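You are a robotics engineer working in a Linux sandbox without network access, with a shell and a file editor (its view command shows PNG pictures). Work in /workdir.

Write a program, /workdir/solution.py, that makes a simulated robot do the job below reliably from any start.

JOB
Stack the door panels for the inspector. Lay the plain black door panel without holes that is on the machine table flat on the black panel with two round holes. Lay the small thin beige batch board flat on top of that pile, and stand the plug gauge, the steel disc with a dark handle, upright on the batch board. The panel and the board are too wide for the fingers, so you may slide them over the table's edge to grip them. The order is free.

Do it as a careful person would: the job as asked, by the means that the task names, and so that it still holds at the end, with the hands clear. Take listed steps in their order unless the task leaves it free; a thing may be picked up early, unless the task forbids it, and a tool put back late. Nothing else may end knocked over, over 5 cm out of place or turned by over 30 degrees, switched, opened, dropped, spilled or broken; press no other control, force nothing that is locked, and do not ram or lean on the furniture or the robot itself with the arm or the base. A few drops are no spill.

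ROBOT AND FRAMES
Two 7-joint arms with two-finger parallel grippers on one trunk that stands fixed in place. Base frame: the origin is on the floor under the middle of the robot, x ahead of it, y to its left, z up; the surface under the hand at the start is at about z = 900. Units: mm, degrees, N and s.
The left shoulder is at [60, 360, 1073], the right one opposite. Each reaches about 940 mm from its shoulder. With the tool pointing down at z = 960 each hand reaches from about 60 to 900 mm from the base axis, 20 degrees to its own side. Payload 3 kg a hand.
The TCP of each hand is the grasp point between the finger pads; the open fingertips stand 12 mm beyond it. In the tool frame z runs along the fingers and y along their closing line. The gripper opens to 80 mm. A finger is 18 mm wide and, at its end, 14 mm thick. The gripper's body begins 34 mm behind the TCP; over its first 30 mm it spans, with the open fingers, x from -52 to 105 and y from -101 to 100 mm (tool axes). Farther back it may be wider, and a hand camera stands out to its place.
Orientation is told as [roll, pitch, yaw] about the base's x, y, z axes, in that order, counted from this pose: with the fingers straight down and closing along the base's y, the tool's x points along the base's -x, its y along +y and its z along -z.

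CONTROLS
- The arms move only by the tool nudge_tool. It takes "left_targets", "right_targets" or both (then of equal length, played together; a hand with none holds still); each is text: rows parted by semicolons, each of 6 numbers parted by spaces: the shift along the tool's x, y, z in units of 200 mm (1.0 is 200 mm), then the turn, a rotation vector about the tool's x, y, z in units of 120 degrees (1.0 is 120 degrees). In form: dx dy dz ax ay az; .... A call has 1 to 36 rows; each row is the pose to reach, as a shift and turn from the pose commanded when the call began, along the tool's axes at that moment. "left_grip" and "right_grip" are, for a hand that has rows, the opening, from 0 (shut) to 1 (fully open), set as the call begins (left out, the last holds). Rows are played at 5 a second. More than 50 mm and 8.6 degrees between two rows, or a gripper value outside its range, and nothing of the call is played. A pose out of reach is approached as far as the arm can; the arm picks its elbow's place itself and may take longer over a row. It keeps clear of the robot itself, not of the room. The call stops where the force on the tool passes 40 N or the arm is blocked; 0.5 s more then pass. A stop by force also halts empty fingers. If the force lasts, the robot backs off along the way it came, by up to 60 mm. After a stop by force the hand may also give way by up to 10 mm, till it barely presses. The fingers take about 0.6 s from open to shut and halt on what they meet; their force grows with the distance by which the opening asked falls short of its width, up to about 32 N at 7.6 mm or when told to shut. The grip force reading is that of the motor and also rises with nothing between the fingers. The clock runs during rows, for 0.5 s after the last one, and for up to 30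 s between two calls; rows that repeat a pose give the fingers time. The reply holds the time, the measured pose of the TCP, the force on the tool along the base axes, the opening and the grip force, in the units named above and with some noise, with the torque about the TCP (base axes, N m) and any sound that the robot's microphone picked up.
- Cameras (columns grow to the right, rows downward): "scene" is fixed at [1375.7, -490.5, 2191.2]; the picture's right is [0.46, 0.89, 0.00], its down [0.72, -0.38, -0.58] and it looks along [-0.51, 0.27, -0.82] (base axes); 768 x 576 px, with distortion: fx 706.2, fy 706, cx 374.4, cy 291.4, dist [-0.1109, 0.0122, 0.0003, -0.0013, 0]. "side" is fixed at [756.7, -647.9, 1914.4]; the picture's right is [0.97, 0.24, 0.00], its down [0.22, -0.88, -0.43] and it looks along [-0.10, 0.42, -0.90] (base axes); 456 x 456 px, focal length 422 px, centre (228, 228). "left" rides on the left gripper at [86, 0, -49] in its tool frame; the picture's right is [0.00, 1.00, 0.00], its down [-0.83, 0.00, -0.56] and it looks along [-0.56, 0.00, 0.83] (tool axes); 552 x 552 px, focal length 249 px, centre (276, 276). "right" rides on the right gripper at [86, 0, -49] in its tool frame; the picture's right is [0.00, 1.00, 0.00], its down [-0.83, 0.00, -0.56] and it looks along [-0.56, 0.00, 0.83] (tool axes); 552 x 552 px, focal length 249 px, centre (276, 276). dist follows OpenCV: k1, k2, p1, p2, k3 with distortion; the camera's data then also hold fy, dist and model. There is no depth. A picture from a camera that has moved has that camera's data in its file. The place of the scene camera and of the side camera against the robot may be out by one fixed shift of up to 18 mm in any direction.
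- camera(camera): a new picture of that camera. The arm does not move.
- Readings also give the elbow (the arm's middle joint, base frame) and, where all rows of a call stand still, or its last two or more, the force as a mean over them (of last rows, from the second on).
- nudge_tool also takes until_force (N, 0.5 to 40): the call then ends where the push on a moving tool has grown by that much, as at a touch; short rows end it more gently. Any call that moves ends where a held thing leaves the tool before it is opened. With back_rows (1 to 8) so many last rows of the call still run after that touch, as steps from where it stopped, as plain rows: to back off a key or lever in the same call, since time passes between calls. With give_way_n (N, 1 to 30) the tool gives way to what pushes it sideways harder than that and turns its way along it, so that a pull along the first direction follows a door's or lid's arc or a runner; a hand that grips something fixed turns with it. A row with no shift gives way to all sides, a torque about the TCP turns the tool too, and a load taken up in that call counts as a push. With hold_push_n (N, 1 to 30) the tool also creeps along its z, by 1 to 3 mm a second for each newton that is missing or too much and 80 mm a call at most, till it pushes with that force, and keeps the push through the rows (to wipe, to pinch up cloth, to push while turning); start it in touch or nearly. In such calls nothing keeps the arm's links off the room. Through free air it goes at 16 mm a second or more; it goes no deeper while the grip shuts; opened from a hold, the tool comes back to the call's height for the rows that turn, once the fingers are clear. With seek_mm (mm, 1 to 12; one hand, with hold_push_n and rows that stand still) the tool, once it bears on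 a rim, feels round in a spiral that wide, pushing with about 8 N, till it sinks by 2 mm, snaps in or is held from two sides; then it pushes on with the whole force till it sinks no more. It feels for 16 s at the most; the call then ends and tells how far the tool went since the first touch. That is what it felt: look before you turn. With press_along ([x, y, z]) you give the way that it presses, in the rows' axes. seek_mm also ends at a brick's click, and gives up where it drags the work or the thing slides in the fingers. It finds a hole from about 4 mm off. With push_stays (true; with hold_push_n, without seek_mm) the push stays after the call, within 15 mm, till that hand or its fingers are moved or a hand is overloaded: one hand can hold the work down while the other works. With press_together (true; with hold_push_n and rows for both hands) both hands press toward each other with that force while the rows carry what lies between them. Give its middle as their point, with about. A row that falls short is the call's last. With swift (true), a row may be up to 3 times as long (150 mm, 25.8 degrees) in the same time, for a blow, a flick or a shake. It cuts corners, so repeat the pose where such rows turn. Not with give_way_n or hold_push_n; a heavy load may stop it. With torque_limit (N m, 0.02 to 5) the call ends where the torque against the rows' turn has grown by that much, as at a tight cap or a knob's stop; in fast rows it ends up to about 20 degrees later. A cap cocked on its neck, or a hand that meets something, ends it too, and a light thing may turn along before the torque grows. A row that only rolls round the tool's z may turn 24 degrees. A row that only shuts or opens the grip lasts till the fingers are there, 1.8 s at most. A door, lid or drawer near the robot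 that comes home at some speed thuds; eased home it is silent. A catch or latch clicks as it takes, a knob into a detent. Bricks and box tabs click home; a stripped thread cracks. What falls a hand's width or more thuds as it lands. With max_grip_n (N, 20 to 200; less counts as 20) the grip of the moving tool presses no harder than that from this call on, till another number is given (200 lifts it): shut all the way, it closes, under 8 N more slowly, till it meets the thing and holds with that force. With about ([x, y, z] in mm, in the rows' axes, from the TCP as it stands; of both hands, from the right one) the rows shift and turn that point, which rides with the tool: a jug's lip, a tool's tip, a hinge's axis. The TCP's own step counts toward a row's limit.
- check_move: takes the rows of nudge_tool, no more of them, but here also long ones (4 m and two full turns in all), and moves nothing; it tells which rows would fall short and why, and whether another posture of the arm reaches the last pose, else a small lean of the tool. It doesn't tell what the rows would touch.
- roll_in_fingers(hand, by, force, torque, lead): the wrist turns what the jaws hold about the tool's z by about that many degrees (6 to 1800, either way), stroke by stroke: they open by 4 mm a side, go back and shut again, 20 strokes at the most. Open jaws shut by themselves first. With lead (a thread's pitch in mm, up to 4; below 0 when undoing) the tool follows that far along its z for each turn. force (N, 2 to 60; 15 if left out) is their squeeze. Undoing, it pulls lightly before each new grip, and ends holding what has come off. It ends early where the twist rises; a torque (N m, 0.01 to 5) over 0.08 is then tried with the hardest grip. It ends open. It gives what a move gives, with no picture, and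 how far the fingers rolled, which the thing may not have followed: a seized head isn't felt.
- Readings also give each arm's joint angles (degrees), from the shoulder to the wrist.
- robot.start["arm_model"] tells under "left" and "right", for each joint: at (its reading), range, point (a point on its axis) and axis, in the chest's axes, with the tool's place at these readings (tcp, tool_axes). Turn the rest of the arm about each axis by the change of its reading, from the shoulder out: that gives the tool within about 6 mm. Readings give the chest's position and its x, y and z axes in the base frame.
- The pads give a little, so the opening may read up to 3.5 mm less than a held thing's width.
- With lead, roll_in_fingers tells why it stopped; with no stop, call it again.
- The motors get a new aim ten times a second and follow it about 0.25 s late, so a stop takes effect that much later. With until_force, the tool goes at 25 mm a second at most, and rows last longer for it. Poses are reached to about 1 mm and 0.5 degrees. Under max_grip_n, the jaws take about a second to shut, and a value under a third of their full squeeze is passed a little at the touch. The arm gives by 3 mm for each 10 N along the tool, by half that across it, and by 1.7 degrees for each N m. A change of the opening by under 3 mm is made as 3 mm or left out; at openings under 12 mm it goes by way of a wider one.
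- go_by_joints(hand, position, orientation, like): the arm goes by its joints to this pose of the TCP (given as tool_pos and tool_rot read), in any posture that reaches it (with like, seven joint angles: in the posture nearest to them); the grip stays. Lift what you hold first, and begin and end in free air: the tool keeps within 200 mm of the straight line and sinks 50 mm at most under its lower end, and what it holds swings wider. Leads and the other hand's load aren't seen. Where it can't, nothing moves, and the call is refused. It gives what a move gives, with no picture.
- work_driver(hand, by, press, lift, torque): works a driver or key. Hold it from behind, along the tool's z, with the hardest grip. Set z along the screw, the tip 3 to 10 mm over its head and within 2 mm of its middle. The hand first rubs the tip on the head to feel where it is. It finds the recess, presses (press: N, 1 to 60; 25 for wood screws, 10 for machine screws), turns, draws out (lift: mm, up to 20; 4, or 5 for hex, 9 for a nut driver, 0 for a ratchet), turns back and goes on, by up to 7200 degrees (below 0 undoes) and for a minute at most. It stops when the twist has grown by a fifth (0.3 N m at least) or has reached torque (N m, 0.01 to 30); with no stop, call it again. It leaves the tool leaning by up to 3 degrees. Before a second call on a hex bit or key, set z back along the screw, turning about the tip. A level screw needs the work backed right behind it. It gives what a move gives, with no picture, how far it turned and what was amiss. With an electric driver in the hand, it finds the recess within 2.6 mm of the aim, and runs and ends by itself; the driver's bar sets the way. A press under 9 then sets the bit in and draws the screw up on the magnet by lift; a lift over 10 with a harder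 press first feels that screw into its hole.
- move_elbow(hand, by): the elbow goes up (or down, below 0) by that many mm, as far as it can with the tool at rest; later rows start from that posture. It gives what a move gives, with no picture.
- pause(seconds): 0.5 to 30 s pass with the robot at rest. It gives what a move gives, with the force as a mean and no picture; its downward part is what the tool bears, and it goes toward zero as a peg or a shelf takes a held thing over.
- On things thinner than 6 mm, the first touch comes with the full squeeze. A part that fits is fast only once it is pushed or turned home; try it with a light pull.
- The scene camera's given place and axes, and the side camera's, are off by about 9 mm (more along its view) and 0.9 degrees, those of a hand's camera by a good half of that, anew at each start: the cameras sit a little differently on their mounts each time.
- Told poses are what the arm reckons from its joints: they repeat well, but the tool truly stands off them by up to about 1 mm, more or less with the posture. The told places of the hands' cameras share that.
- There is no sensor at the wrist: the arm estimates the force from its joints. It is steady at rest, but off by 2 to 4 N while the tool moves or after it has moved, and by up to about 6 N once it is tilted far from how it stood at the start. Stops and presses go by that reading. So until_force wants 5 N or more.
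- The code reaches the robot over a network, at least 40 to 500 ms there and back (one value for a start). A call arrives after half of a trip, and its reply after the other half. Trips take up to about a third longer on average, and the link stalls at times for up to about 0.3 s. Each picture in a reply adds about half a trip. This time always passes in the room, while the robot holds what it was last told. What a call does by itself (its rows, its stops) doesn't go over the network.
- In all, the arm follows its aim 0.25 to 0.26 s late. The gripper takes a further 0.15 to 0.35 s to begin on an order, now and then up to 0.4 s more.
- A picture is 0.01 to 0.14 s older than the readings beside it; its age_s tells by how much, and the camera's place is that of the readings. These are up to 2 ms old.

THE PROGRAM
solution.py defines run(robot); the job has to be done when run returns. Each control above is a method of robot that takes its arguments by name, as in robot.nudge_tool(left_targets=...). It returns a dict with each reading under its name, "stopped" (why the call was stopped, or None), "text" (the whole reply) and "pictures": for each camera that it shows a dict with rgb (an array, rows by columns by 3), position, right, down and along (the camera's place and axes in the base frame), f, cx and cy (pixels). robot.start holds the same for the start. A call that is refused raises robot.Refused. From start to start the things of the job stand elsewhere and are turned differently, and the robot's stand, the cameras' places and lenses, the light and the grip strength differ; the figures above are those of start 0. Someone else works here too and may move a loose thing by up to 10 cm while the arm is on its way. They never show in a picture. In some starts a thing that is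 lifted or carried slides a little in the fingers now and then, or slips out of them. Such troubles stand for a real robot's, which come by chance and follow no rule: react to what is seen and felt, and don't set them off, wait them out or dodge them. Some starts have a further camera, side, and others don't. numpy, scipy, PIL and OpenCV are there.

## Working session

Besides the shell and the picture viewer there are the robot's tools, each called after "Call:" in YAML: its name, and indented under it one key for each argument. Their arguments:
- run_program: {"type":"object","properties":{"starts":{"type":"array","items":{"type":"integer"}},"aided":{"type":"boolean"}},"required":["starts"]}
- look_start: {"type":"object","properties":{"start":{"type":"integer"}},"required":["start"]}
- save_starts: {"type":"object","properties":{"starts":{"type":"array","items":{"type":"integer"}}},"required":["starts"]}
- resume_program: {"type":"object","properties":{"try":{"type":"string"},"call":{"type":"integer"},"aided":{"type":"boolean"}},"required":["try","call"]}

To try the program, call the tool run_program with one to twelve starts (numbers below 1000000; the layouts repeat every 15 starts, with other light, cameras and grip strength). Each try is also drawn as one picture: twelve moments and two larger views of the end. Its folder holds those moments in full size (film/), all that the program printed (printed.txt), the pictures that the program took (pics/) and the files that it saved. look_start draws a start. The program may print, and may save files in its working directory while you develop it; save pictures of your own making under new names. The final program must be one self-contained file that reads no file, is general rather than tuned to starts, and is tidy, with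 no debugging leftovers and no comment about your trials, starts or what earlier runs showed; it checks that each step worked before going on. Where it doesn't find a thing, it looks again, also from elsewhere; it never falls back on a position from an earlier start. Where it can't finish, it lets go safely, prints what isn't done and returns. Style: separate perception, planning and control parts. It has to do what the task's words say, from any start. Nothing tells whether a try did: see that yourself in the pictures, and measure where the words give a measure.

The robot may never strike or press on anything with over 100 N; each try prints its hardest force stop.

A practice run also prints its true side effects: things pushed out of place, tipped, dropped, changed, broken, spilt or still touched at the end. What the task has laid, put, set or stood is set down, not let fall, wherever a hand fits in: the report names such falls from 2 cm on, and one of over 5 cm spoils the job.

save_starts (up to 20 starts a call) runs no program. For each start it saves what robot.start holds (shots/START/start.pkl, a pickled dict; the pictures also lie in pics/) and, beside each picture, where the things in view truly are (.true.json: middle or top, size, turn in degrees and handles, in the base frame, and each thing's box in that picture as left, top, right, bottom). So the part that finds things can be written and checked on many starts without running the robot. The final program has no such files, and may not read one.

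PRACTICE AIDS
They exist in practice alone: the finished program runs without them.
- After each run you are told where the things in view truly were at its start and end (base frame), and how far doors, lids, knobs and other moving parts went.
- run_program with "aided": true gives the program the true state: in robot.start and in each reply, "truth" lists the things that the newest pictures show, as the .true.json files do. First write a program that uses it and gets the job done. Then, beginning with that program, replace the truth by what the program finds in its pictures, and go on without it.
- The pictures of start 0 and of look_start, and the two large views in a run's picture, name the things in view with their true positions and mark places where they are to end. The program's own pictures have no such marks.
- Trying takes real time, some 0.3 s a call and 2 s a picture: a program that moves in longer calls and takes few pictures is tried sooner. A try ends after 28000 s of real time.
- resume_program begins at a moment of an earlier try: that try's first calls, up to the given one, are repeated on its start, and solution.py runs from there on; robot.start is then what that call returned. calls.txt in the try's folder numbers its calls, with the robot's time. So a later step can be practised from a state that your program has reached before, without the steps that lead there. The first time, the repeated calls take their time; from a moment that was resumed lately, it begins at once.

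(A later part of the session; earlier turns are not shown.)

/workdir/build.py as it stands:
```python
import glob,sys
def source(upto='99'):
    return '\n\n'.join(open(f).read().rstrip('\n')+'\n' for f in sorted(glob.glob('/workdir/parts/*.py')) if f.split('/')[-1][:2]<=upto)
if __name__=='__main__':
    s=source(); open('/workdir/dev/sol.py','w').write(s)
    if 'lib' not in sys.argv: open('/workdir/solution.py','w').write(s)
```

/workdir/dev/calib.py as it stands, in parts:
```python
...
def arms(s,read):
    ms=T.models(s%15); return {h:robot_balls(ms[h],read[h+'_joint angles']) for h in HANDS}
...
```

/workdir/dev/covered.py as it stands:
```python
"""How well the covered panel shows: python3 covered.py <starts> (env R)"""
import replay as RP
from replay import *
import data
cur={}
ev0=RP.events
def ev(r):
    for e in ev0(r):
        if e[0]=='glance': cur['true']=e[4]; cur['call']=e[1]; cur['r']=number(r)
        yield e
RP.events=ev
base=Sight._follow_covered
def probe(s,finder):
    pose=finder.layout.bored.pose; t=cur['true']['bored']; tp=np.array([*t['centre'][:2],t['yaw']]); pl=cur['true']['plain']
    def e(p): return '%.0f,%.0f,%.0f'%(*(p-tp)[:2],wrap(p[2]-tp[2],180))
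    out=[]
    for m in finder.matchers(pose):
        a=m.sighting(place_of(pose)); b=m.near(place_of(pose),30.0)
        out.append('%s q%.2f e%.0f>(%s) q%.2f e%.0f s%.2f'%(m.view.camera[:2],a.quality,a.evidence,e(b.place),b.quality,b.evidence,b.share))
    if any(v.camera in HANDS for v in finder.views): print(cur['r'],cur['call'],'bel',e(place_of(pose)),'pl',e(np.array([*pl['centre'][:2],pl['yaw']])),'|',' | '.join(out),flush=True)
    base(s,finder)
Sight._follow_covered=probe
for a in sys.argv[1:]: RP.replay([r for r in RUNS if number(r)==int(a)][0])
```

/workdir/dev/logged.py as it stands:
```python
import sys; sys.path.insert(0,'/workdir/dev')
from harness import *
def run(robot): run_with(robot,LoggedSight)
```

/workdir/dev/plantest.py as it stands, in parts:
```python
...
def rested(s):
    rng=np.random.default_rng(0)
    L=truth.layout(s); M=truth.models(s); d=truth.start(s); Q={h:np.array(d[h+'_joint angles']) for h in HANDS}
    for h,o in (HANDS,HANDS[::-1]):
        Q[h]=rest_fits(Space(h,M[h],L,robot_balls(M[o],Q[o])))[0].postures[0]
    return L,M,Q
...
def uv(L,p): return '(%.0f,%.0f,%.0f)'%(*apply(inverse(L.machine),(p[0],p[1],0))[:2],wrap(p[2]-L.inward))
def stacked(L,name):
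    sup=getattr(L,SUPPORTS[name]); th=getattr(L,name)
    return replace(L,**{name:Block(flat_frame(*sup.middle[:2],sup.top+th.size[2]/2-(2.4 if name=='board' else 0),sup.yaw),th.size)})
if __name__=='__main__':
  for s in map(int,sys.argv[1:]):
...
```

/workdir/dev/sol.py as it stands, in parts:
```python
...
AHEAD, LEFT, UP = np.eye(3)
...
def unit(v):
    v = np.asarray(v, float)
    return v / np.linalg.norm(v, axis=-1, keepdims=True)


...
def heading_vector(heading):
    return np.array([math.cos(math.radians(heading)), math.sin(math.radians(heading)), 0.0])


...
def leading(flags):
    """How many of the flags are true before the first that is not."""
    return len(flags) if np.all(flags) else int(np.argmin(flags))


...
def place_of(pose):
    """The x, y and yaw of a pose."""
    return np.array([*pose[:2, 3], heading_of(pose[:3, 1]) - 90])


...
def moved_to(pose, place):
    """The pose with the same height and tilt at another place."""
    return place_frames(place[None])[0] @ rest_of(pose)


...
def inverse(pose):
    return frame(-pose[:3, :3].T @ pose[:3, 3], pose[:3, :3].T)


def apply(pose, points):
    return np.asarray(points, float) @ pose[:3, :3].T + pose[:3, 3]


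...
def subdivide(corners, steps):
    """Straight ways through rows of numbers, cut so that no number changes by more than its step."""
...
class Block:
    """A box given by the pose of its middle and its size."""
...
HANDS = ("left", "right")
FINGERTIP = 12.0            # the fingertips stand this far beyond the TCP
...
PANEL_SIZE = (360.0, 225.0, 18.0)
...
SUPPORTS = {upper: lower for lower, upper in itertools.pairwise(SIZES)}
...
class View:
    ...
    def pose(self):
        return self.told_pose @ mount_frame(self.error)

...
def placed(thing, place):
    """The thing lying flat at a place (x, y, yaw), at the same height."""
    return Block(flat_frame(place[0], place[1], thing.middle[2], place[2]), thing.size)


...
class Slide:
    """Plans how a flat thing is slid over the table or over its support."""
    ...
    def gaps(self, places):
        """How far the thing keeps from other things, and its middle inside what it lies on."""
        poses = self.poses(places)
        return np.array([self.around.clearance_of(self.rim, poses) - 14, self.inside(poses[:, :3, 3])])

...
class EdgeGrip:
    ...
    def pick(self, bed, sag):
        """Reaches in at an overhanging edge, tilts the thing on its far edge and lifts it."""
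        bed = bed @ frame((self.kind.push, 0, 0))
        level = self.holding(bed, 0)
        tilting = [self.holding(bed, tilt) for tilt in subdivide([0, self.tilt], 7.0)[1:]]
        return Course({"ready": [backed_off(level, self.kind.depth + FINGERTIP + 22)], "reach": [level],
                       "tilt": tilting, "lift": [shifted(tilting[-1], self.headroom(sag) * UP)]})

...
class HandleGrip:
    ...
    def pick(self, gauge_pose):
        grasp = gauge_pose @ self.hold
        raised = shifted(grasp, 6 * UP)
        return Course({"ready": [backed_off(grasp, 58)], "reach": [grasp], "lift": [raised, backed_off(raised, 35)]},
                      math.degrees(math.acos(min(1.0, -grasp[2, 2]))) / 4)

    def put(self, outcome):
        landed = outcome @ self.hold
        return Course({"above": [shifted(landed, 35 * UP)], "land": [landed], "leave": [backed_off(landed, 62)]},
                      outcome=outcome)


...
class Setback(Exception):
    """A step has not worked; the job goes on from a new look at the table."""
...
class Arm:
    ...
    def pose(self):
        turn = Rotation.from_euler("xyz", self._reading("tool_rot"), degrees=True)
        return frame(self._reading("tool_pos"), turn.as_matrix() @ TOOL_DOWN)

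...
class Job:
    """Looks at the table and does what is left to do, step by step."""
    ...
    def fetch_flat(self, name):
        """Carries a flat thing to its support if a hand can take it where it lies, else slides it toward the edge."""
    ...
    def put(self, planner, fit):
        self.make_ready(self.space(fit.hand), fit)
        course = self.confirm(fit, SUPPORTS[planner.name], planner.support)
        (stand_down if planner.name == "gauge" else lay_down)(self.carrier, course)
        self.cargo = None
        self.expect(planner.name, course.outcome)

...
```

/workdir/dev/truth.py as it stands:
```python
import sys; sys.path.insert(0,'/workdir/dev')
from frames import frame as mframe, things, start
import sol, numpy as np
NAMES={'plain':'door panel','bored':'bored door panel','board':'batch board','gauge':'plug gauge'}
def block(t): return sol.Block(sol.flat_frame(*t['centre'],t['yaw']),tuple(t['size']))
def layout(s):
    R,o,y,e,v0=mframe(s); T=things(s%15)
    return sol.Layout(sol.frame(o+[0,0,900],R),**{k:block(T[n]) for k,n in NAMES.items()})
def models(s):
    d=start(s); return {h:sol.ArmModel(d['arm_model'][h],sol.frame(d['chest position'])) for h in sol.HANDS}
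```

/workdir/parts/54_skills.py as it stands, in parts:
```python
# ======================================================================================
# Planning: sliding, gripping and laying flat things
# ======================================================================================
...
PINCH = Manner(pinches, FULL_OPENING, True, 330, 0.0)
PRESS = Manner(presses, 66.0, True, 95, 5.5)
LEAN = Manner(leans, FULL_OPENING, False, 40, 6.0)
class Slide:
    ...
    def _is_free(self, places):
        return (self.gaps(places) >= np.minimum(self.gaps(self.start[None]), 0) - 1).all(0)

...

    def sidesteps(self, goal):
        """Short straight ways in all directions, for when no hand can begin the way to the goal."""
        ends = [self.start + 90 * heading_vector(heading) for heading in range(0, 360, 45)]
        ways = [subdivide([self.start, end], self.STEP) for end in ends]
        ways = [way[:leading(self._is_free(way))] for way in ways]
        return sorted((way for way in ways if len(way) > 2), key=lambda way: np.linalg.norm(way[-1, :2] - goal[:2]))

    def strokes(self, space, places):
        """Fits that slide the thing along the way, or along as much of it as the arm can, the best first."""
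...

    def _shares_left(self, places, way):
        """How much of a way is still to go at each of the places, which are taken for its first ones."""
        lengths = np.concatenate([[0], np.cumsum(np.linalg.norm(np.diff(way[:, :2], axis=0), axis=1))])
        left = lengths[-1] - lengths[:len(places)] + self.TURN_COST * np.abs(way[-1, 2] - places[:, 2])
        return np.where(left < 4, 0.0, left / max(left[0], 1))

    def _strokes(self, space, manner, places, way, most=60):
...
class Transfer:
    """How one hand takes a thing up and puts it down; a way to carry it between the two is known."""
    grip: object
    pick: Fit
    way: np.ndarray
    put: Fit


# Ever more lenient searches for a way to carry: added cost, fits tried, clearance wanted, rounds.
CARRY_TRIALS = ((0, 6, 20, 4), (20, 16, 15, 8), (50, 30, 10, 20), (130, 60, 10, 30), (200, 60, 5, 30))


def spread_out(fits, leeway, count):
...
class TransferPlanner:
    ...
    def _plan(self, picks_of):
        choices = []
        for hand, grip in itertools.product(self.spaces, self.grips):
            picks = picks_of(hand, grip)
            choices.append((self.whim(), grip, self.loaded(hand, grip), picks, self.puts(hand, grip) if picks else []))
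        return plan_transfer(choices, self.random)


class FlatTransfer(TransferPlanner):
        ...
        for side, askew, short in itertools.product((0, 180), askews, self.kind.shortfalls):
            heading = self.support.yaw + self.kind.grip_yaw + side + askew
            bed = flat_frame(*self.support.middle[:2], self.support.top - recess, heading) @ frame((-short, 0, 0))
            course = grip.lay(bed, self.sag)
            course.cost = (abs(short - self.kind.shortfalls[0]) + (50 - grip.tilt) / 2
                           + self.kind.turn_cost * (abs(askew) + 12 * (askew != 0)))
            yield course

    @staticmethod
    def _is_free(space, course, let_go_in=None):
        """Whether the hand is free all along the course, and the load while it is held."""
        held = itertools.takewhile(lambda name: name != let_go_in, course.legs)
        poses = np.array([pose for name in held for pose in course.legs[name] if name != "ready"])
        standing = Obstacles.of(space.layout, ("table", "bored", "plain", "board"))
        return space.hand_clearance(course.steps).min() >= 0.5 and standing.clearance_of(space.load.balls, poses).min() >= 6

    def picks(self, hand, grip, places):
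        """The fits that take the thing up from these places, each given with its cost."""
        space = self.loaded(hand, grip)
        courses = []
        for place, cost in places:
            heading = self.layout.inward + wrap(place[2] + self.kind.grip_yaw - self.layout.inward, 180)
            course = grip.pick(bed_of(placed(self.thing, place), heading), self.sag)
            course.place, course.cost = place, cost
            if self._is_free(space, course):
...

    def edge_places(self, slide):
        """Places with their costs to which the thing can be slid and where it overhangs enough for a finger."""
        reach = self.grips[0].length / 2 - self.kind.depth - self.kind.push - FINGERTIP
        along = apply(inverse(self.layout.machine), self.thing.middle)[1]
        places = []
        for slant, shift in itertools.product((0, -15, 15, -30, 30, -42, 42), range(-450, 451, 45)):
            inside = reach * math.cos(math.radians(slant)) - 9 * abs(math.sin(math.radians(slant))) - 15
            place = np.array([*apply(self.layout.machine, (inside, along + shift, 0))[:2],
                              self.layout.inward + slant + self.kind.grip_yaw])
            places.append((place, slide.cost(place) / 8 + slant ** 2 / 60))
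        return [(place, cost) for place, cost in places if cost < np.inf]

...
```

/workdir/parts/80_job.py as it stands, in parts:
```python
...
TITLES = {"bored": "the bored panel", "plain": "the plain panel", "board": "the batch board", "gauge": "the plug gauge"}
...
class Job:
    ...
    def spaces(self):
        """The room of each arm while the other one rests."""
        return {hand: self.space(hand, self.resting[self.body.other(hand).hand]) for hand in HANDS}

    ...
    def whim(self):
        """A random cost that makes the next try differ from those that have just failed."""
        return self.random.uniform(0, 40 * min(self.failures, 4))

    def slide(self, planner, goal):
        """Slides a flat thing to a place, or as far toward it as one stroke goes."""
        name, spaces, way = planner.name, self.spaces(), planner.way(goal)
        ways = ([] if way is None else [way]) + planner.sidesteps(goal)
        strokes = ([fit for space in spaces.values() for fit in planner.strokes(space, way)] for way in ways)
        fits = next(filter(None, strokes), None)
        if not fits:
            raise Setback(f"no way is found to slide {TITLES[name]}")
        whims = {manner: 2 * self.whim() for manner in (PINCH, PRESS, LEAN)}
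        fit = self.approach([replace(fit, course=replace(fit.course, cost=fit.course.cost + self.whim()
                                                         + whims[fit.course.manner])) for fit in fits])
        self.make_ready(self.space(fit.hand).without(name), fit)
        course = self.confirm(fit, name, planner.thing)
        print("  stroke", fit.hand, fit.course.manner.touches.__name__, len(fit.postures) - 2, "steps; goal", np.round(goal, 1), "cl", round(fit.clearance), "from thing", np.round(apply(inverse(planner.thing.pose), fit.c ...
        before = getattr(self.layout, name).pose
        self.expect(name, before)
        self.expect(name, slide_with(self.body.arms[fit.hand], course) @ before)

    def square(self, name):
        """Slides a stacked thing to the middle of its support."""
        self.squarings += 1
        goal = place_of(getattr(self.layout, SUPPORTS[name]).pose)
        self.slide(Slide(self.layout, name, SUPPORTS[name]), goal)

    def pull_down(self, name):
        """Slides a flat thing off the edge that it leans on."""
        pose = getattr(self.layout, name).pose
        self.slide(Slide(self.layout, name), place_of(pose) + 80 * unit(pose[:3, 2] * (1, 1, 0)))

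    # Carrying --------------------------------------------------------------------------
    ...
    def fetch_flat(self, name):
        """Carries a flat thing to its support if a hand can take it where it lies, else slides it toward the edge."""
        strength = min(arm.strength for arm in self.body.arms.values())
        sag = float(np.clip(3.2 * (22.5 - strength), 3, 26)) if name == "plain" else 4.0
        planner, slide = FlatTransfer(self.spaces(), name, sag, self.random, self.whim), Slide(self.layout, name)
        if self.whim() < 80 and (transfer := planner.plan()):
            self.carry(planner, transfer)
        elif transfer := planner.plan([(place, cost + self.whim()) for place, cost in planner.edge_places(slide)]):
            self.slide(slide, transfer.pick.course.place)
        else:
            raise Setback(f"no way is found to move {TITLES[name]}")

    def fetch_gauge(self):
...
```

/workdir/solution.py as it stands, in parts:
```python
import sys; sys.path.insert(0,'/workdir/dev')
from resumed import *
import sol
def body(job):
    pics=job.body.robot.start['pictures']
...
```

```bash
cd /workdir && grep -vE "see|MOVED" runs/031_start117/notes.txt | cut -c1-160
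```

```text
   machine [350. 525.   0.] 2609 None
strength [21.7, 33.3]
before lift 0 [('plain', [473.0, 26.0, 927.0], 95.0), ('bored', [443.0, 24.0, 909.0], 95.0)]
  stroke left pinches 2 steps; goal [ 443.   24. -265.] cl 36 from thing [ 0. 87. 19.]
  F [-1.6, 2.1, 0.1] 49.3
  slid 0.5 [1.5 0.3 0.1] 49.3 [1.3, 1.3, 1.0]
after [('plain', [444.0, 25.0, 927.0], 95.0), ('bored', [439.0, 24.0, 909.0], 95.0)]
before lift 0 [('plain', [444.0, 25.0, 927.0], 95.0), ('bored', [439.0, 24.0, 909.0], 95.0)]
  stroke left pinches 2 steps; goal [ 404.1   20.9 -265. ] cl 42 from thing [ 0. 88. 19.]
  F [-1.9, 1.6, 1.7] 49.3
  slid 0.8 [1.5 0.8 0. ] 49.3 [2.0, 2.9, 0.0]
after [('plain', [405.0, 22.0, 927.0], 95.0), ('bored', [432.0, 23.0, 909.0], 95.0)]
before lift 2 [('plain', [405.0, 22.0, 927.0], 95.0), ('bored', [432.0, 23.0, 909.0], 95.0)]
  stroke left pinches 2 steps; goal [ 432.   23. -265.] cl 43 from thing [ -0. -88.  19.]
  F [-0.7, 1.0, -4.1] 49.3
   [70] stopped in row 4 (left hand): the held thing left the tool; the commanded pose is now the measured one
  slid 2.8 [0. 0. 0.] 42.0 [-2.0, 1.9, 0.3]
after [('plain', [411.0, 21.0, 927.0], 95.0), ('bored', [433.0, 23.0, 909.0], 95.0)]
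before lift 2 [('plain', [411.0, 21.0, 927.0], 95.0), ('bored', [433.0, 23.0, 909.0], 95.0)]
  stroke left pinches 4 steps; goal [ 462.9   25.6 -250. ] cl 37 from thing [-155.   35.   19.]
  F [-1.7, 0.2, -4.9] 49.7
  slid 2.7 [-0.   0.5 -1.9] 49.7 [-1.7, 3.1, -4.7]
after [('plain', [462.0, 26.0, 927.0], 111.0), ('bored', [433.0, 23.0, 909.0], 95.0)]
before lift 3.5 [('plain', [462.0, 26.0, 927.0], 111.0), ('bored', [433.0, 23.0, 909.0], 95.0)]
  stroke left pinches 4 steps; goal [ 433.   23. -265.] cl 41 from thing [-155.   35.   19.]
  F [-0.1, 2.7, -4.9] 49.7
  slid 4.2 [ 0.4  0.1 -0.1] 49.7 [-1.9, 0.2, -5.3]
after [('plain', [429.0, 24.0, 927.0], 96.0), ('bored', [433.0, 23.0, 909.0], 95.0)]
```

```bash
cd /workdir
grep -E "stroke|plain\* |Setback|slid|stopped" runs/029_start117/notes.txt | head -52 | sed 's/err.*//; s/from thing/@/' | cut -c1-120; grep -h MOVED runs/029*/notes.txt | cut -c1-100
```

```text
   [0] see RL: bored* [443, 24, 909, 95] 
  stroke left leans 15 steps; goal [377.2 536.4  47.9] cl 28 @ [ 5. 50. 30.]
  slid -1.0 [ 4.4 -3.3  5.8] 79.8 [6.6, -2.0, 16.9]
   [53] see L: plain* [378, 534, 908, 123] 
  stroke left leans 15 steps; goal [375.4 488.9  48. ] cl 38 @ [ 5. 50. 30.]
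  slid -0.2 [2.9 2.6 5.6] 79.8 [2.7, 13.1, 22.4]
   [68] see L: plain* [377, 491, 908, 121] 
  stroke left leans 15 steps; goal [374.4 535.9  48.1] cl 39 @ [ 5. 50. 30.]
  slid -0.1 [ 3.3 -4.3  6. ] 78.8 [1.2, -4.3, 21.1]
   [83] see L: plain* [377, 533, 908, 122] 
  stroke left pinches 1 steps; goal [374.4 533.4  48.1] cl 23 @ [-155.   35.   19.]
  slid 1.8 [-0.1 -0.2 -0.5] 49.7 [-2.8, 1.0, 0.4]
   [104] see L: plain* [375, 534, 908, 119] 
  stroke left pinches 2 steps; goal [374.9 533.6  48.1] cl 20 @ [-155.   35.   19.]
  slid 1.6 [-0.   0.4 -0.2] 50.0 [-1.0, -0.1, 1.1]
   [123] see L: plain* [372, 535, 908, 111] 
  stroke left pinches 1 steps; goal [374.6 534.8  48.1] cl 26 @ [155. -35.  19.]
   [132] stopped in row 5 (left hand): force at 40 N 
  slid 1.7 [-0.   0.1 -0.6] 49.7 [-0.4, 0.4, 0.6]
   [146] see L: plain* [373, 536, 908, 107] 
  stroke left pinches 1 steps; goal [374.6 535.7  48.1] cl 18 @ [-155.    0.   19.]
  slid 1.5 [-0.1  0.1 -0. ] 49.7 [-4.1, 0.6, 0.3]
   [168] see L: plain* [369, 535, 908, 103] 
  stroke left pinches 1 steps; goal [374.6 534.5  48.1] cl 23 @ [-155.    0.   19.]
  slid 1.6 [0.  0.4 0. ] 49.7 [-1.5, 0.8, -0.2]
   [185] see L: plain* [367, 535, 908, 100] 
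  stroke left leans 11 steps; goal [374.9 534.6  48.1] cl 25 @ [-46.   9.  36.]
  slid 0.8 [-1.4  1.   6. ] 79.1 [-12.8, 0.0, 21.3]
   [200] see L: plain* [373, 535, 909, 100] 
  stroke left leans 6 steps; goal [391.7 625.5  75.1] cl 25 @ [-5. 50. 30.]
  slid -0.7 [ 0.3 -0.4  6. ] 78.8 [-8.0, -2.8, 20.9]
   [219] see L: plain* [392, 625, 908, 100] 
  stroke left leans 9 steps; goal [383.6 580.2  60.1] cl 28 @ [ 20. -46.  30.]
  slid 0.6 [0.4 1.6 6.3] 79.1 [-1.6, 2.9, 19.0]
   [232] see L: plain* [383, 581, 908, 99] 
  stroke left leans 5 steps; goal [391.7 626.4  75.1] cl 44 @ [-5. 50. 30.]
  slid -0.4 [-0.  -3.1  5.9] 78.8 [-7.5, -8.2, 21.5]
   [245] see L: plain* [392, 624, 908, 99] 
  stroke left leans 1 steps; goal [391.8 623.8  75.1] cl 34 @ [-20.  45.  32.]
  slid 0.2 [1.7 4.7 6. ] 79.8 [-1.7, 8.3, 16.3]
   [258] see L: plain* [394, 607, 908, 99] 
  stroke left pinches 3 steps; goal [391.7 606.8  75.1] cl 9 @ [-155.   35.   19.]
  slid 1.3 [-0.3  0.2 -0.7] 49.7 [0.5, 2.5, 1.2]
   [285] see L: plain* [391, 608, 908, 85] 
  stroke left pinches 2 steps; goal [391.9 608.2  75.1] cl 12 @ [-155.    0.   18.]
  slid 1.3 [-1.7  0.2 -0.8] 49.7 [-2.4, 0.7, 0.7]
   [303] see L: plain* [387, 609, 908, 77] 
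   [347] see L: plain* [473, 26, 927, -85] 
  stroke left leans 2 steps; goal [ 441.8   24.2 -264.7] cl 42 @ [ 29. -40.  32.]
  slid -0.2 [ 6.6 -0.8  5.7] 80.1 [10.8, 1.4, 12.8]
   [361] see L: bored* [442, 24, 909, 95] 
  stroke left leans 2 steps; goal [ 441.9   24.4 -264.7] cl 42 @ [-49.   5.  32.]
   [108] MOVED bored [578.0, -190.0, 909.0] -> [572.0, -189.0, 909.0] -96.0 -96.0 0
   [355] MOVED bored [443.0, 24.0, 909.0] -> [437.0, 24.0, 909.0] 95.0 95.0 0
   [368] MOVED bored [436.0, 24.0, 909.0] -> [428.0, 23.0, 909.0] 95.0 95.0 0
```

```bash
cd /workdir/dev && export OMP_NUM_THREADS=1 OPENBLAS_NUM_THREADS=1 && cat > slidesim.py <<'EOF'
"""Runs Job.fetch_flat on ideal outcomes and counts strokes: slidesim.py name seeds jitter layouts..."""
from plantest import *
import io,contextlib
class Done(Exception): pass
class FakeArm:
    def __init__(s,h,m,q): s.hand,s.model,s.posture,s.strength=h,m,q,19.0
class FakeBody:
    def __init__(s,M,Q): s.arms={h:FakeArm(h,M[h],Q[h]) for h in HANDS}
    def other(s,h): return s.arms[HANDS[1-HANDS.index(h)]]
class Sim(Job):
    layout=None
    def __init__(s,L,M,Q,seed):
        super().__init__(FakeBody(M,Q),None); s.layout=L; s.resting=Q; s.random=np.random.default_rng(seed); s.trace=''; s.n=0
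    def carry(s,planner,tr): s.trace+=' => %s t%d pick %.0f put %.0f/%.0f'%(tr.pick.hand[0],tr.grip.tilt,tr.pick.clearance,tr.put.course.cost,tr.put.clearance); raise Done
    def approach(s,fits): return min(fits,key=lambda f:f.cost)
    def make_ready(s,*a): pass
    def confirm(s,fit,name,planned): s.fit=fit; return fit.course
    def expect(s,name,pose): s.pose=pose
def noisy(pose,rng,k=1): return moved_to(pose,place_of(pose)+rng.normal(0,1,3)*(1.5*k,1.5*k,0.8*k))
sol.slide_with=lambda arm,c: c.legs['slide'][-1]@inverse(c.legs['touch'][0])
def simulate(s,name,seed,jitter):
    L,M,Q=rested(s); rng=np.random.default_rng(seed+100*s)
    if name=='board': L=stacked(L,'plain')
    th=getattr(L,name); L=replace(L,machine=noisy(L.machine,rng,0.3),bored=Block(noisy(L.bored.pose,rng),PANEL_SIZE))
    for _ in range(50):
        place=place_of(noisy(th.pose,rng))+jitter*rng.uniform(0.3,1)*heading_vector(rng.uniform(0,360))+UP*rng.uniform(-1,1)*jitter/5
        if not jitter or (Slide(L,name).gaps(place[None])>=np.array([[-8],[15]])).all(): break
    L=replace(L,**{name:placed(th,place)}); job=Sim(L,M,Q,seed); t=time.time(); job.trace=uv(L,place)
    try:
        for job.n in range(14):
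            try:
                with contextlib.redirect_stdout(io.StringIO()): job.fetch_flat(name)
            except Setback as e: job.trace+=' !%s'%str(e)[:22]; job.failures+=1; continue
            job.layout=replace(job.layout,**{name:Block(noisy(job.pose,rng),th.size)}); job.failures*=.7
            job.trace+=' %s%s%s'%(job.fit.hand[0],job.fit.course.manner.touches.__name__[:2].upper(),uv(L,place_of(job.pose)))
        job.n=99
    except Done: pass
    print(s,seed,'n=%d'%job.n,'t=%.0f'%(time.time()-t),job.trace,flush=True)
if __name__=='__main__':
    for s in map(int,sys.argv[4:]):
        for seed in range(int(sys.argv[2])): simulate(s,sys.argv[1],seed,float(sys.argv[3]))
EOF
cat > ss.sh <<'EOF'
#!/bin/bash
# ss.sh tag name seeds jitter : all layouts on two cores
export OMP_NUM_THREADS=1 OPENBLAS_NUM_THREADS=1; cd /workdir/dev
python3 slidesim.py $2 $3 $4 0 2 4 6 8 10 12 14 > /tmp/ss_a.txt 2>&1 & python3 slidesim.py $2 $3 $4 1 3 5 7 9 11 13 > /tmp/ss_b.txt 2>&1; wait
sort -n /tmp/ss_a.txt /tmp/ss_b.txt > ../out/ss_$1.txt
awk '{split($3,a,"=");split($4,b,"=");s[$1]=s[$1] a[2] " "; n+=a[2]; t+=b[2]} END{for(k=0;k<15;k++) printf "%d:[%s] ",k,s[k]; print "\nsum",n,"time",t}' ../out/ss_$1.txt; grep -hE "Error|Trace" ../out/ss_$1.txt | head -3
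EOF
chmod +x ss.sh; ./ss.sh base plain 3 0
```

```text
0:[1 1 1 ] 1:[1 1 1 ] 2:[4 3 2 ] 3:[1 1 1 ] 4:[1 1 1 ] 5:[1 1 1 ] 6:[2 1 1 ] 7:[1 1 1 ] 8:[1 1 1 ] 9:[1 1 1 ] 10:[1 1 1 ] 11:[2 2 2 ] 12:[5 6 6 ] 13:[1 1 1 ] 14:[1 1 1 ] 
sum 69 time 323
```

```bash
cd /workdir/dev && grep -E "^(2|11|12) " ../out/ss_base.txt | cut -c1-260; timeout 560 ./ss.sh basej plain 3 90; grep -vE " n=[012] " ../out/ss_basej.txt | cut -c1-250
```

```text
2 0 n=4 t=23 (152,-83,12) lLE(76,-2,12) lLE(35,87,12) lLE(25,44,12) lPI(35,90,60) => l t30 pick 21 put 32/36
2 1 n=3 t=17 (154,-79,13) lLE(74,37,13) lLE(25,37,12) lPI(35,84,60) => l t30 pick 14 put 44/37
2 2 n=2 t=12 (155,-81,13) lLE(75,35,13) lPI(25,79,48) => l t30 pick 18 put 44/41
11 0 n=2 t=9 (210,70,-98) lLE(79,-186,-98) rPI(35,-276,-60) => l t50 pick 38 put 0/39
11 1 n=2 t=8 (208,72,-98) lLE(75,-185,-98) rPI(43,-230,-75) => r t50 pick 30 put 0/19
11 2 n=2 t=8 (210,76,-97) lLE(72,-180,-97) rPI(43,-225,-75) => r t50 pick 32 put 0/20
12 0 n=5 t=17 (128,-63,-58) lLE(25,27,-58) lPI(26,27,-76) lPI(29,27,-88) lPI(31,26,-106) lPI(25,27,-132) => l t50 pick 40 put 0/34
12 1 n=6 t=23 (127,-65,-57) lLE(25,25,-57) lPI(25,27,-80) lPI(24,24,-90) lPI(26,22,-104) rPI(26,23,-108) lPI(25,23,-132) => l t50 pick 29 put 0/35
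12 2 n=6 t=29 (127,-63,-58) lLE(25,27,-58) lPI(24,26,-74) lPI(25,23,-89) lPI(25,21,-104) rPI(23,20,-108) lPI(43,112,-105) => l t50 pick 33 put 47/41
0:[1 1 0 ] 1:[1 2 2 ] 2:[3 2 2 ] 3:[1 1 1 ] 4:[1 1 1 ] 5:[1 1 1 ] 6:[2 2 2 ] 7:[1 2 1 ] 8:[1 1 1 ] 9:[1 1 1 ] 10:[1 1 1 ] 11:[2 1 2 ] 12:[4 1 3 ] 13:[1 1 1 ] 14:[2 1 2 ] 
sum 63 time 331
2 0 n=3 t=17 (124,-85,3) lLE(57,50,3) lLE(25,50,1) lPI(35,93,60) => l t30 pick 23 put 44/41
12 0 n=4 t=16 (153,-43,-67) lLE(25,2,-67) rPI(26,0,-90) rPI(26,-1,-118) lLE(35,45,-118) => l t30 pick 25 put 32/29
12 2 n=3 t=13 (162,-79,-65) lLE(35,5,-65) lLE(35,98,-64) lPI(35,97,-120) => l t30 pick 35 put 35/29
```

```bash
cd /workdir && python3 - <<'EOF'
p='parts/54_skills.py'; s=open(p).read()
old=s[s.index("    def sidesteps(self, goal):"):s.index("    def _shares_left(")]
new='''    def strokes(self, spaces, goal):
        """Fits that slide the thing to a place, or as far toward it as a hand can, the best first."""
        way = self.way(goal)
        return [] if way is None else self._strokes_along(spaces, way)

    def sidesteps(self, spaces, goal):
        """Fits that slide it a little in some direction, for when no hand can begin the way to the goal."""
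        ends = [self.start + 90 * heading_vector(heading) for heading in range(0, 360, 45)]
        ways = [subdivide([self.start, end], self.STEP) for end in ends]
        ways = [way[:leading(self._is_free(way))] for way in ways]
        ways = sorted((way for way in ways if len(way) > 2), key=lambda way: np.linalg.norm(way[-1, :2] - goal[:2]))
        return next(filter(None, (self._strokes_along(spaces, way) for way in ways)), [])

    def _strokes_along(self, spaces, way):
        headings = unit(np.diff(way[:, :2], axis=0) + 1e-9)
        shifting = way[:1 + leading(headings @ headings[0] > 0.9)] * (1, 1, 0) + (0, 0, way[0, 2])
        shifting = shifting[:leading(self._is_free(shifting))]
        manners = [(PINCH if self.kind.field[2] else PRESS, way)]
        # a hand that presses on the upper panel would drag the lower one along
        if self.support != "bored" and len(shifting) > 1 and np.linalg.norm(shifting[-1] - shifting[0]) > 8:
            manners.append((LEAN, shifting))
        return sorted((fit for space in spaces.values() for manner, places in manners
                       for fit in self._strokes(space, manner, places, way)), key=lambda fit: fit.cost)

'''
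s=s.replace(old,new)
s=s.replace('''    def _shares_left(self, places, way):
        """How much of a way is still to go at each of the places, which are taken for its first ones."""
        lengths = np.concatenate([[0], np.cumsum(np.linalg.norm(np.diff(way[:, :2], axis=0), axis=1))])
        left = lengths[-1] - lengths[:len(places)] + self.TURN_COST * np.abs(way[-1, 2] - places[:, 2])
''','''    @staticmethod
    def _shares_left(places, way):
        """How much of a way is still to go at each of the places, which are taken for its first ones.

        Turning counts for much, as few hands can do it once the thing is at the edge.
        """
        lengths = np.concatenate([[0], np.cumsum(np.linalg.norm(np.diff(way[:, :2], axis=0), axis=1))])
        left = lengths[-1] - lengths[:len(places)] + 4 * np.maximum(0, np.abs(way[-1, 2] - places[:, 2]) - 2)
''')
s=s.replace('''    way: np.ndarray
    put: Fit

''','''    way: np.ndarray
    put: Fit

    @property
    def cost(self):
        return self.pick.cost + self.put.cost

''')
old=s[s.index("    def edge_places(self, slide):"):s.index("# ======================================================================================\n# Planning: the gauge")]
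new='''    def _edge_places(self, slide):
        """Places with their costs to which the thing can be slid and where it overhangs enough for a finger."""
        reach = self.grips[0].length / 2 - self.kind.depth - self.kind.push - FINGERTIP
        along = apply(inverse(self.layout.machine), self.thing.middle)[1]
        places = []
        for slant, shift in itertools.product((0, -15, 15, -30, 30, -42, 42), range(-450, 451, 45)):
            inside = reach * math.cos(math.radians(slant)) - 9 * abs(math.sin(math.radians(slant))) - 15
            place = np.array([*apply(self.layout.machine, (inside, along + shift, 0))[:2],
                              self.layout.inward + slant + self.kind.grip_yaw])
            places.append((place, slide.cost(place) / 8 + slant ** 2 / 60 + self.whim()))
        return [(place, cost) for place, cost in places if cost < np.inf]

    def plan(self, places=None):
        """The best transfer from where the thing lies, or from one of these places with their costs; or None."""
        return self._plan(partial(self.picks, places=[(place_of(self.thing.pose), 0.0)] if places is None else places))

    def strokes_to_edge(self, slide):
        """Fits that slide the thing toward a place from which it can be carried."""
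        places, goals, options = self._edge_places(slide), [], []
        while len(goals) < 6 and (transfer := self.plan(places)):
            if options and transfer.cost + 70 > min(cost for cost, _ in options):
                break
            goals.append(transfer.pick.course.place)
            places = [(place, cost) for place, cost in places if place is not goals[-1]]
            if fits := slide.strokes(self.spaces, goals[-1]):
                options.append((transfer.cost + fits[0].cost, fits))
        if options:
            return min(options, key=lambda option: option[0])[1]
        return slide.sidesteps(self.spaces, goals[0]) if goals else []


'''
s=s.replace(old,new)
open(p,'w').write(s)
p='parts/80_job.py'; s=open(p).read()
old=s[s.index("    def slide(self, planner, goal):"):s.index("        whims = {")]
new='''    def slide(self, planner, fits):
        """Slides a flat thing by the best of these strokes."""
        name = planner.name
        if not fits:
            raise Setback(f"no way is found to slide {TITLES[name]}")
'''
s=s.replace(old,new)
s=s.replace('''"steps; goal", np.round(goal, 1), "cl"''','''"steps; cost", round(fit.cost), "cl"''')
s=s.replace('''        goal = place_of(getattr(self.layout, SUPPORTS[name]).pose)
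        self.slide(Slide(self.layout, name, SUPPORTS[name]), goal)
''','''        planner = Slide(self.layout, name, SUPPORTS[name])
        self.slide(planner, planner.strokes(self.spaces(), place_of(getattr(self.layout, SUPPORTS[name]).pose)))
''')
s=s.replace('''        pose = getattr(self.layout, name).pose
        self.slide(Slide(self.layout, name), place_of(pose) + 80 * unit(pose[:3, 2] * (1, 1, 0)))
''','''        planner, spaces = Slide(self.layout, name), self.spaces()
        goal = planner.start + 80 * unit(planner.thing.pose[:3, 2] * (1, 1, 0))
        self.slide(planner, planner.strokes(spaces, goal) or planner.sidesteps(spaces, goal))
''')
s=s.replace('''        elif transfer := planner.plan([(place, cost + self.whim()) for place, cost in planner.edge_places(slide)]):
            self.slide(slide, transfer.pick.course.place)
        else:
            raise Setback(f"no way is found to move {TITLES[name]}")
''','''        else:
            self.slide(slide, planner.strokes_to_edge(slide))
''')
open(p,'w').write(s)
EOF
python3 build.py lib; cd dev; timeout 570 ./ss.sh v1 plain 3 0;  grep -E "^(2|11|12) " ../out/ss_v1.txt | cut -c1-260
```

```text
0:[1 1 1 ] 1:[1 1 1 ] 2:[4 2 2 ] 3:[1 1 1 ] 4:[1 1 1 ] 5:[1 1 1 ] 6:[1 1 1 ] 7:[1 1 1 ] 8:[1 1 1 ] 9:[1 1 1 ] 10:[1 1 1 ] 11:[2 2 2 ] 12:[1 1 1 ] 13:[1 1 1 ] 14:[1 1 1 ] 
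sum 53 time 773
2 0 n=4 t=118 (152,-83,12) lLE(71,73,12) lLE(25,117,12) lLE(25,29,12) lPI(35,120,60) => l t30 pick 41 put 44/41
2 1 n=2 t=45 (154,-79,13) lLE(74,37,13) lPI(35,127,60) => l t30 pick 32 put 44/37
2 2 n=2 t=56 (155,-81,13) lLE(75,35,13) lPI(35,124,60) => l t30 pick 42 put 44/41
11 0 n=2 t=40 (210,70,-98) lLE(73,-302,-98) lPI(43,-347,-75) => l t50 pick 39 put 0/42
11 1 n=2 t=33 (208,72,-98) lLE(75,-185,-98) rPI(43,-230,-75) => r t50 pick 30 put 0/19
11 2 n=2 t=34 (210,76,-97) lLE(72,-180,-97) rPI(43,-225,-75) => r t50 pick 32 put 0/20
12 0 n=1 t=17 (128,-63,-58) lPI(43,117,-105) => l t50 pick 30 put 0/34
12 1 n=1 t=14 (127,-65,-57) lPI(43,115,-105) => l t50 pick 31 put 0/35
12 2 n=1 t=11 (127,-63,-58) lPI(25,27,-132) => l t50 pick 32 put 0/34
```

```bash
cd /workdir && sed -i 's/while len(goals) < 6 and/while len(goals) < 4 and/' parts/54_skills.py && python3 build.py lib
cd dev; timeout 570 ./ss.sh b1 board 3 80;  grep -vE " n=[012] " ../out/ss_b1.txt | cut -c1-250
```

```text
0:[1 1 1 ] 1:[1 1 1 ] 2:[1 1 1 ] 3:[2 1 1 ] 4:[1 1 1 ] 5:[1 1 1 ] 6:[1 1 1 ] 7:[1 1 1 ] 8:[1 1 1 ] 9:[1 1 1 ] 10:[1 1 1 ] 11:[1 1 1 ] 12:[1 1 1 ] 13:[1 1 1 ] 14:[1 1 1 ] 
sum 46 time 332
```

```bash
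cd /workdir/dev; timeout 570 ./ss.sh v2 plain 2 100;  grep -vE " n=[012] " ../out/ss_v2.txt | cut -c1-250; cd ..; cp dev/logged.py solution.py
```

```text
0:[1 1 ] 1:[2 2 ] 2:[2 2 ] 3:[1 1 ] 4:[1 1 ] 5:[1 1 ] 6:[1 1 ] 7:[1 2 ] 8:[1 1 ] 9:[1 1 ] 10:[1 1 ] 11:[2 1 ] 12:[2 1 ] 13:[1 1 ] 14:[2 1 ] 
sum 38 time 372
```

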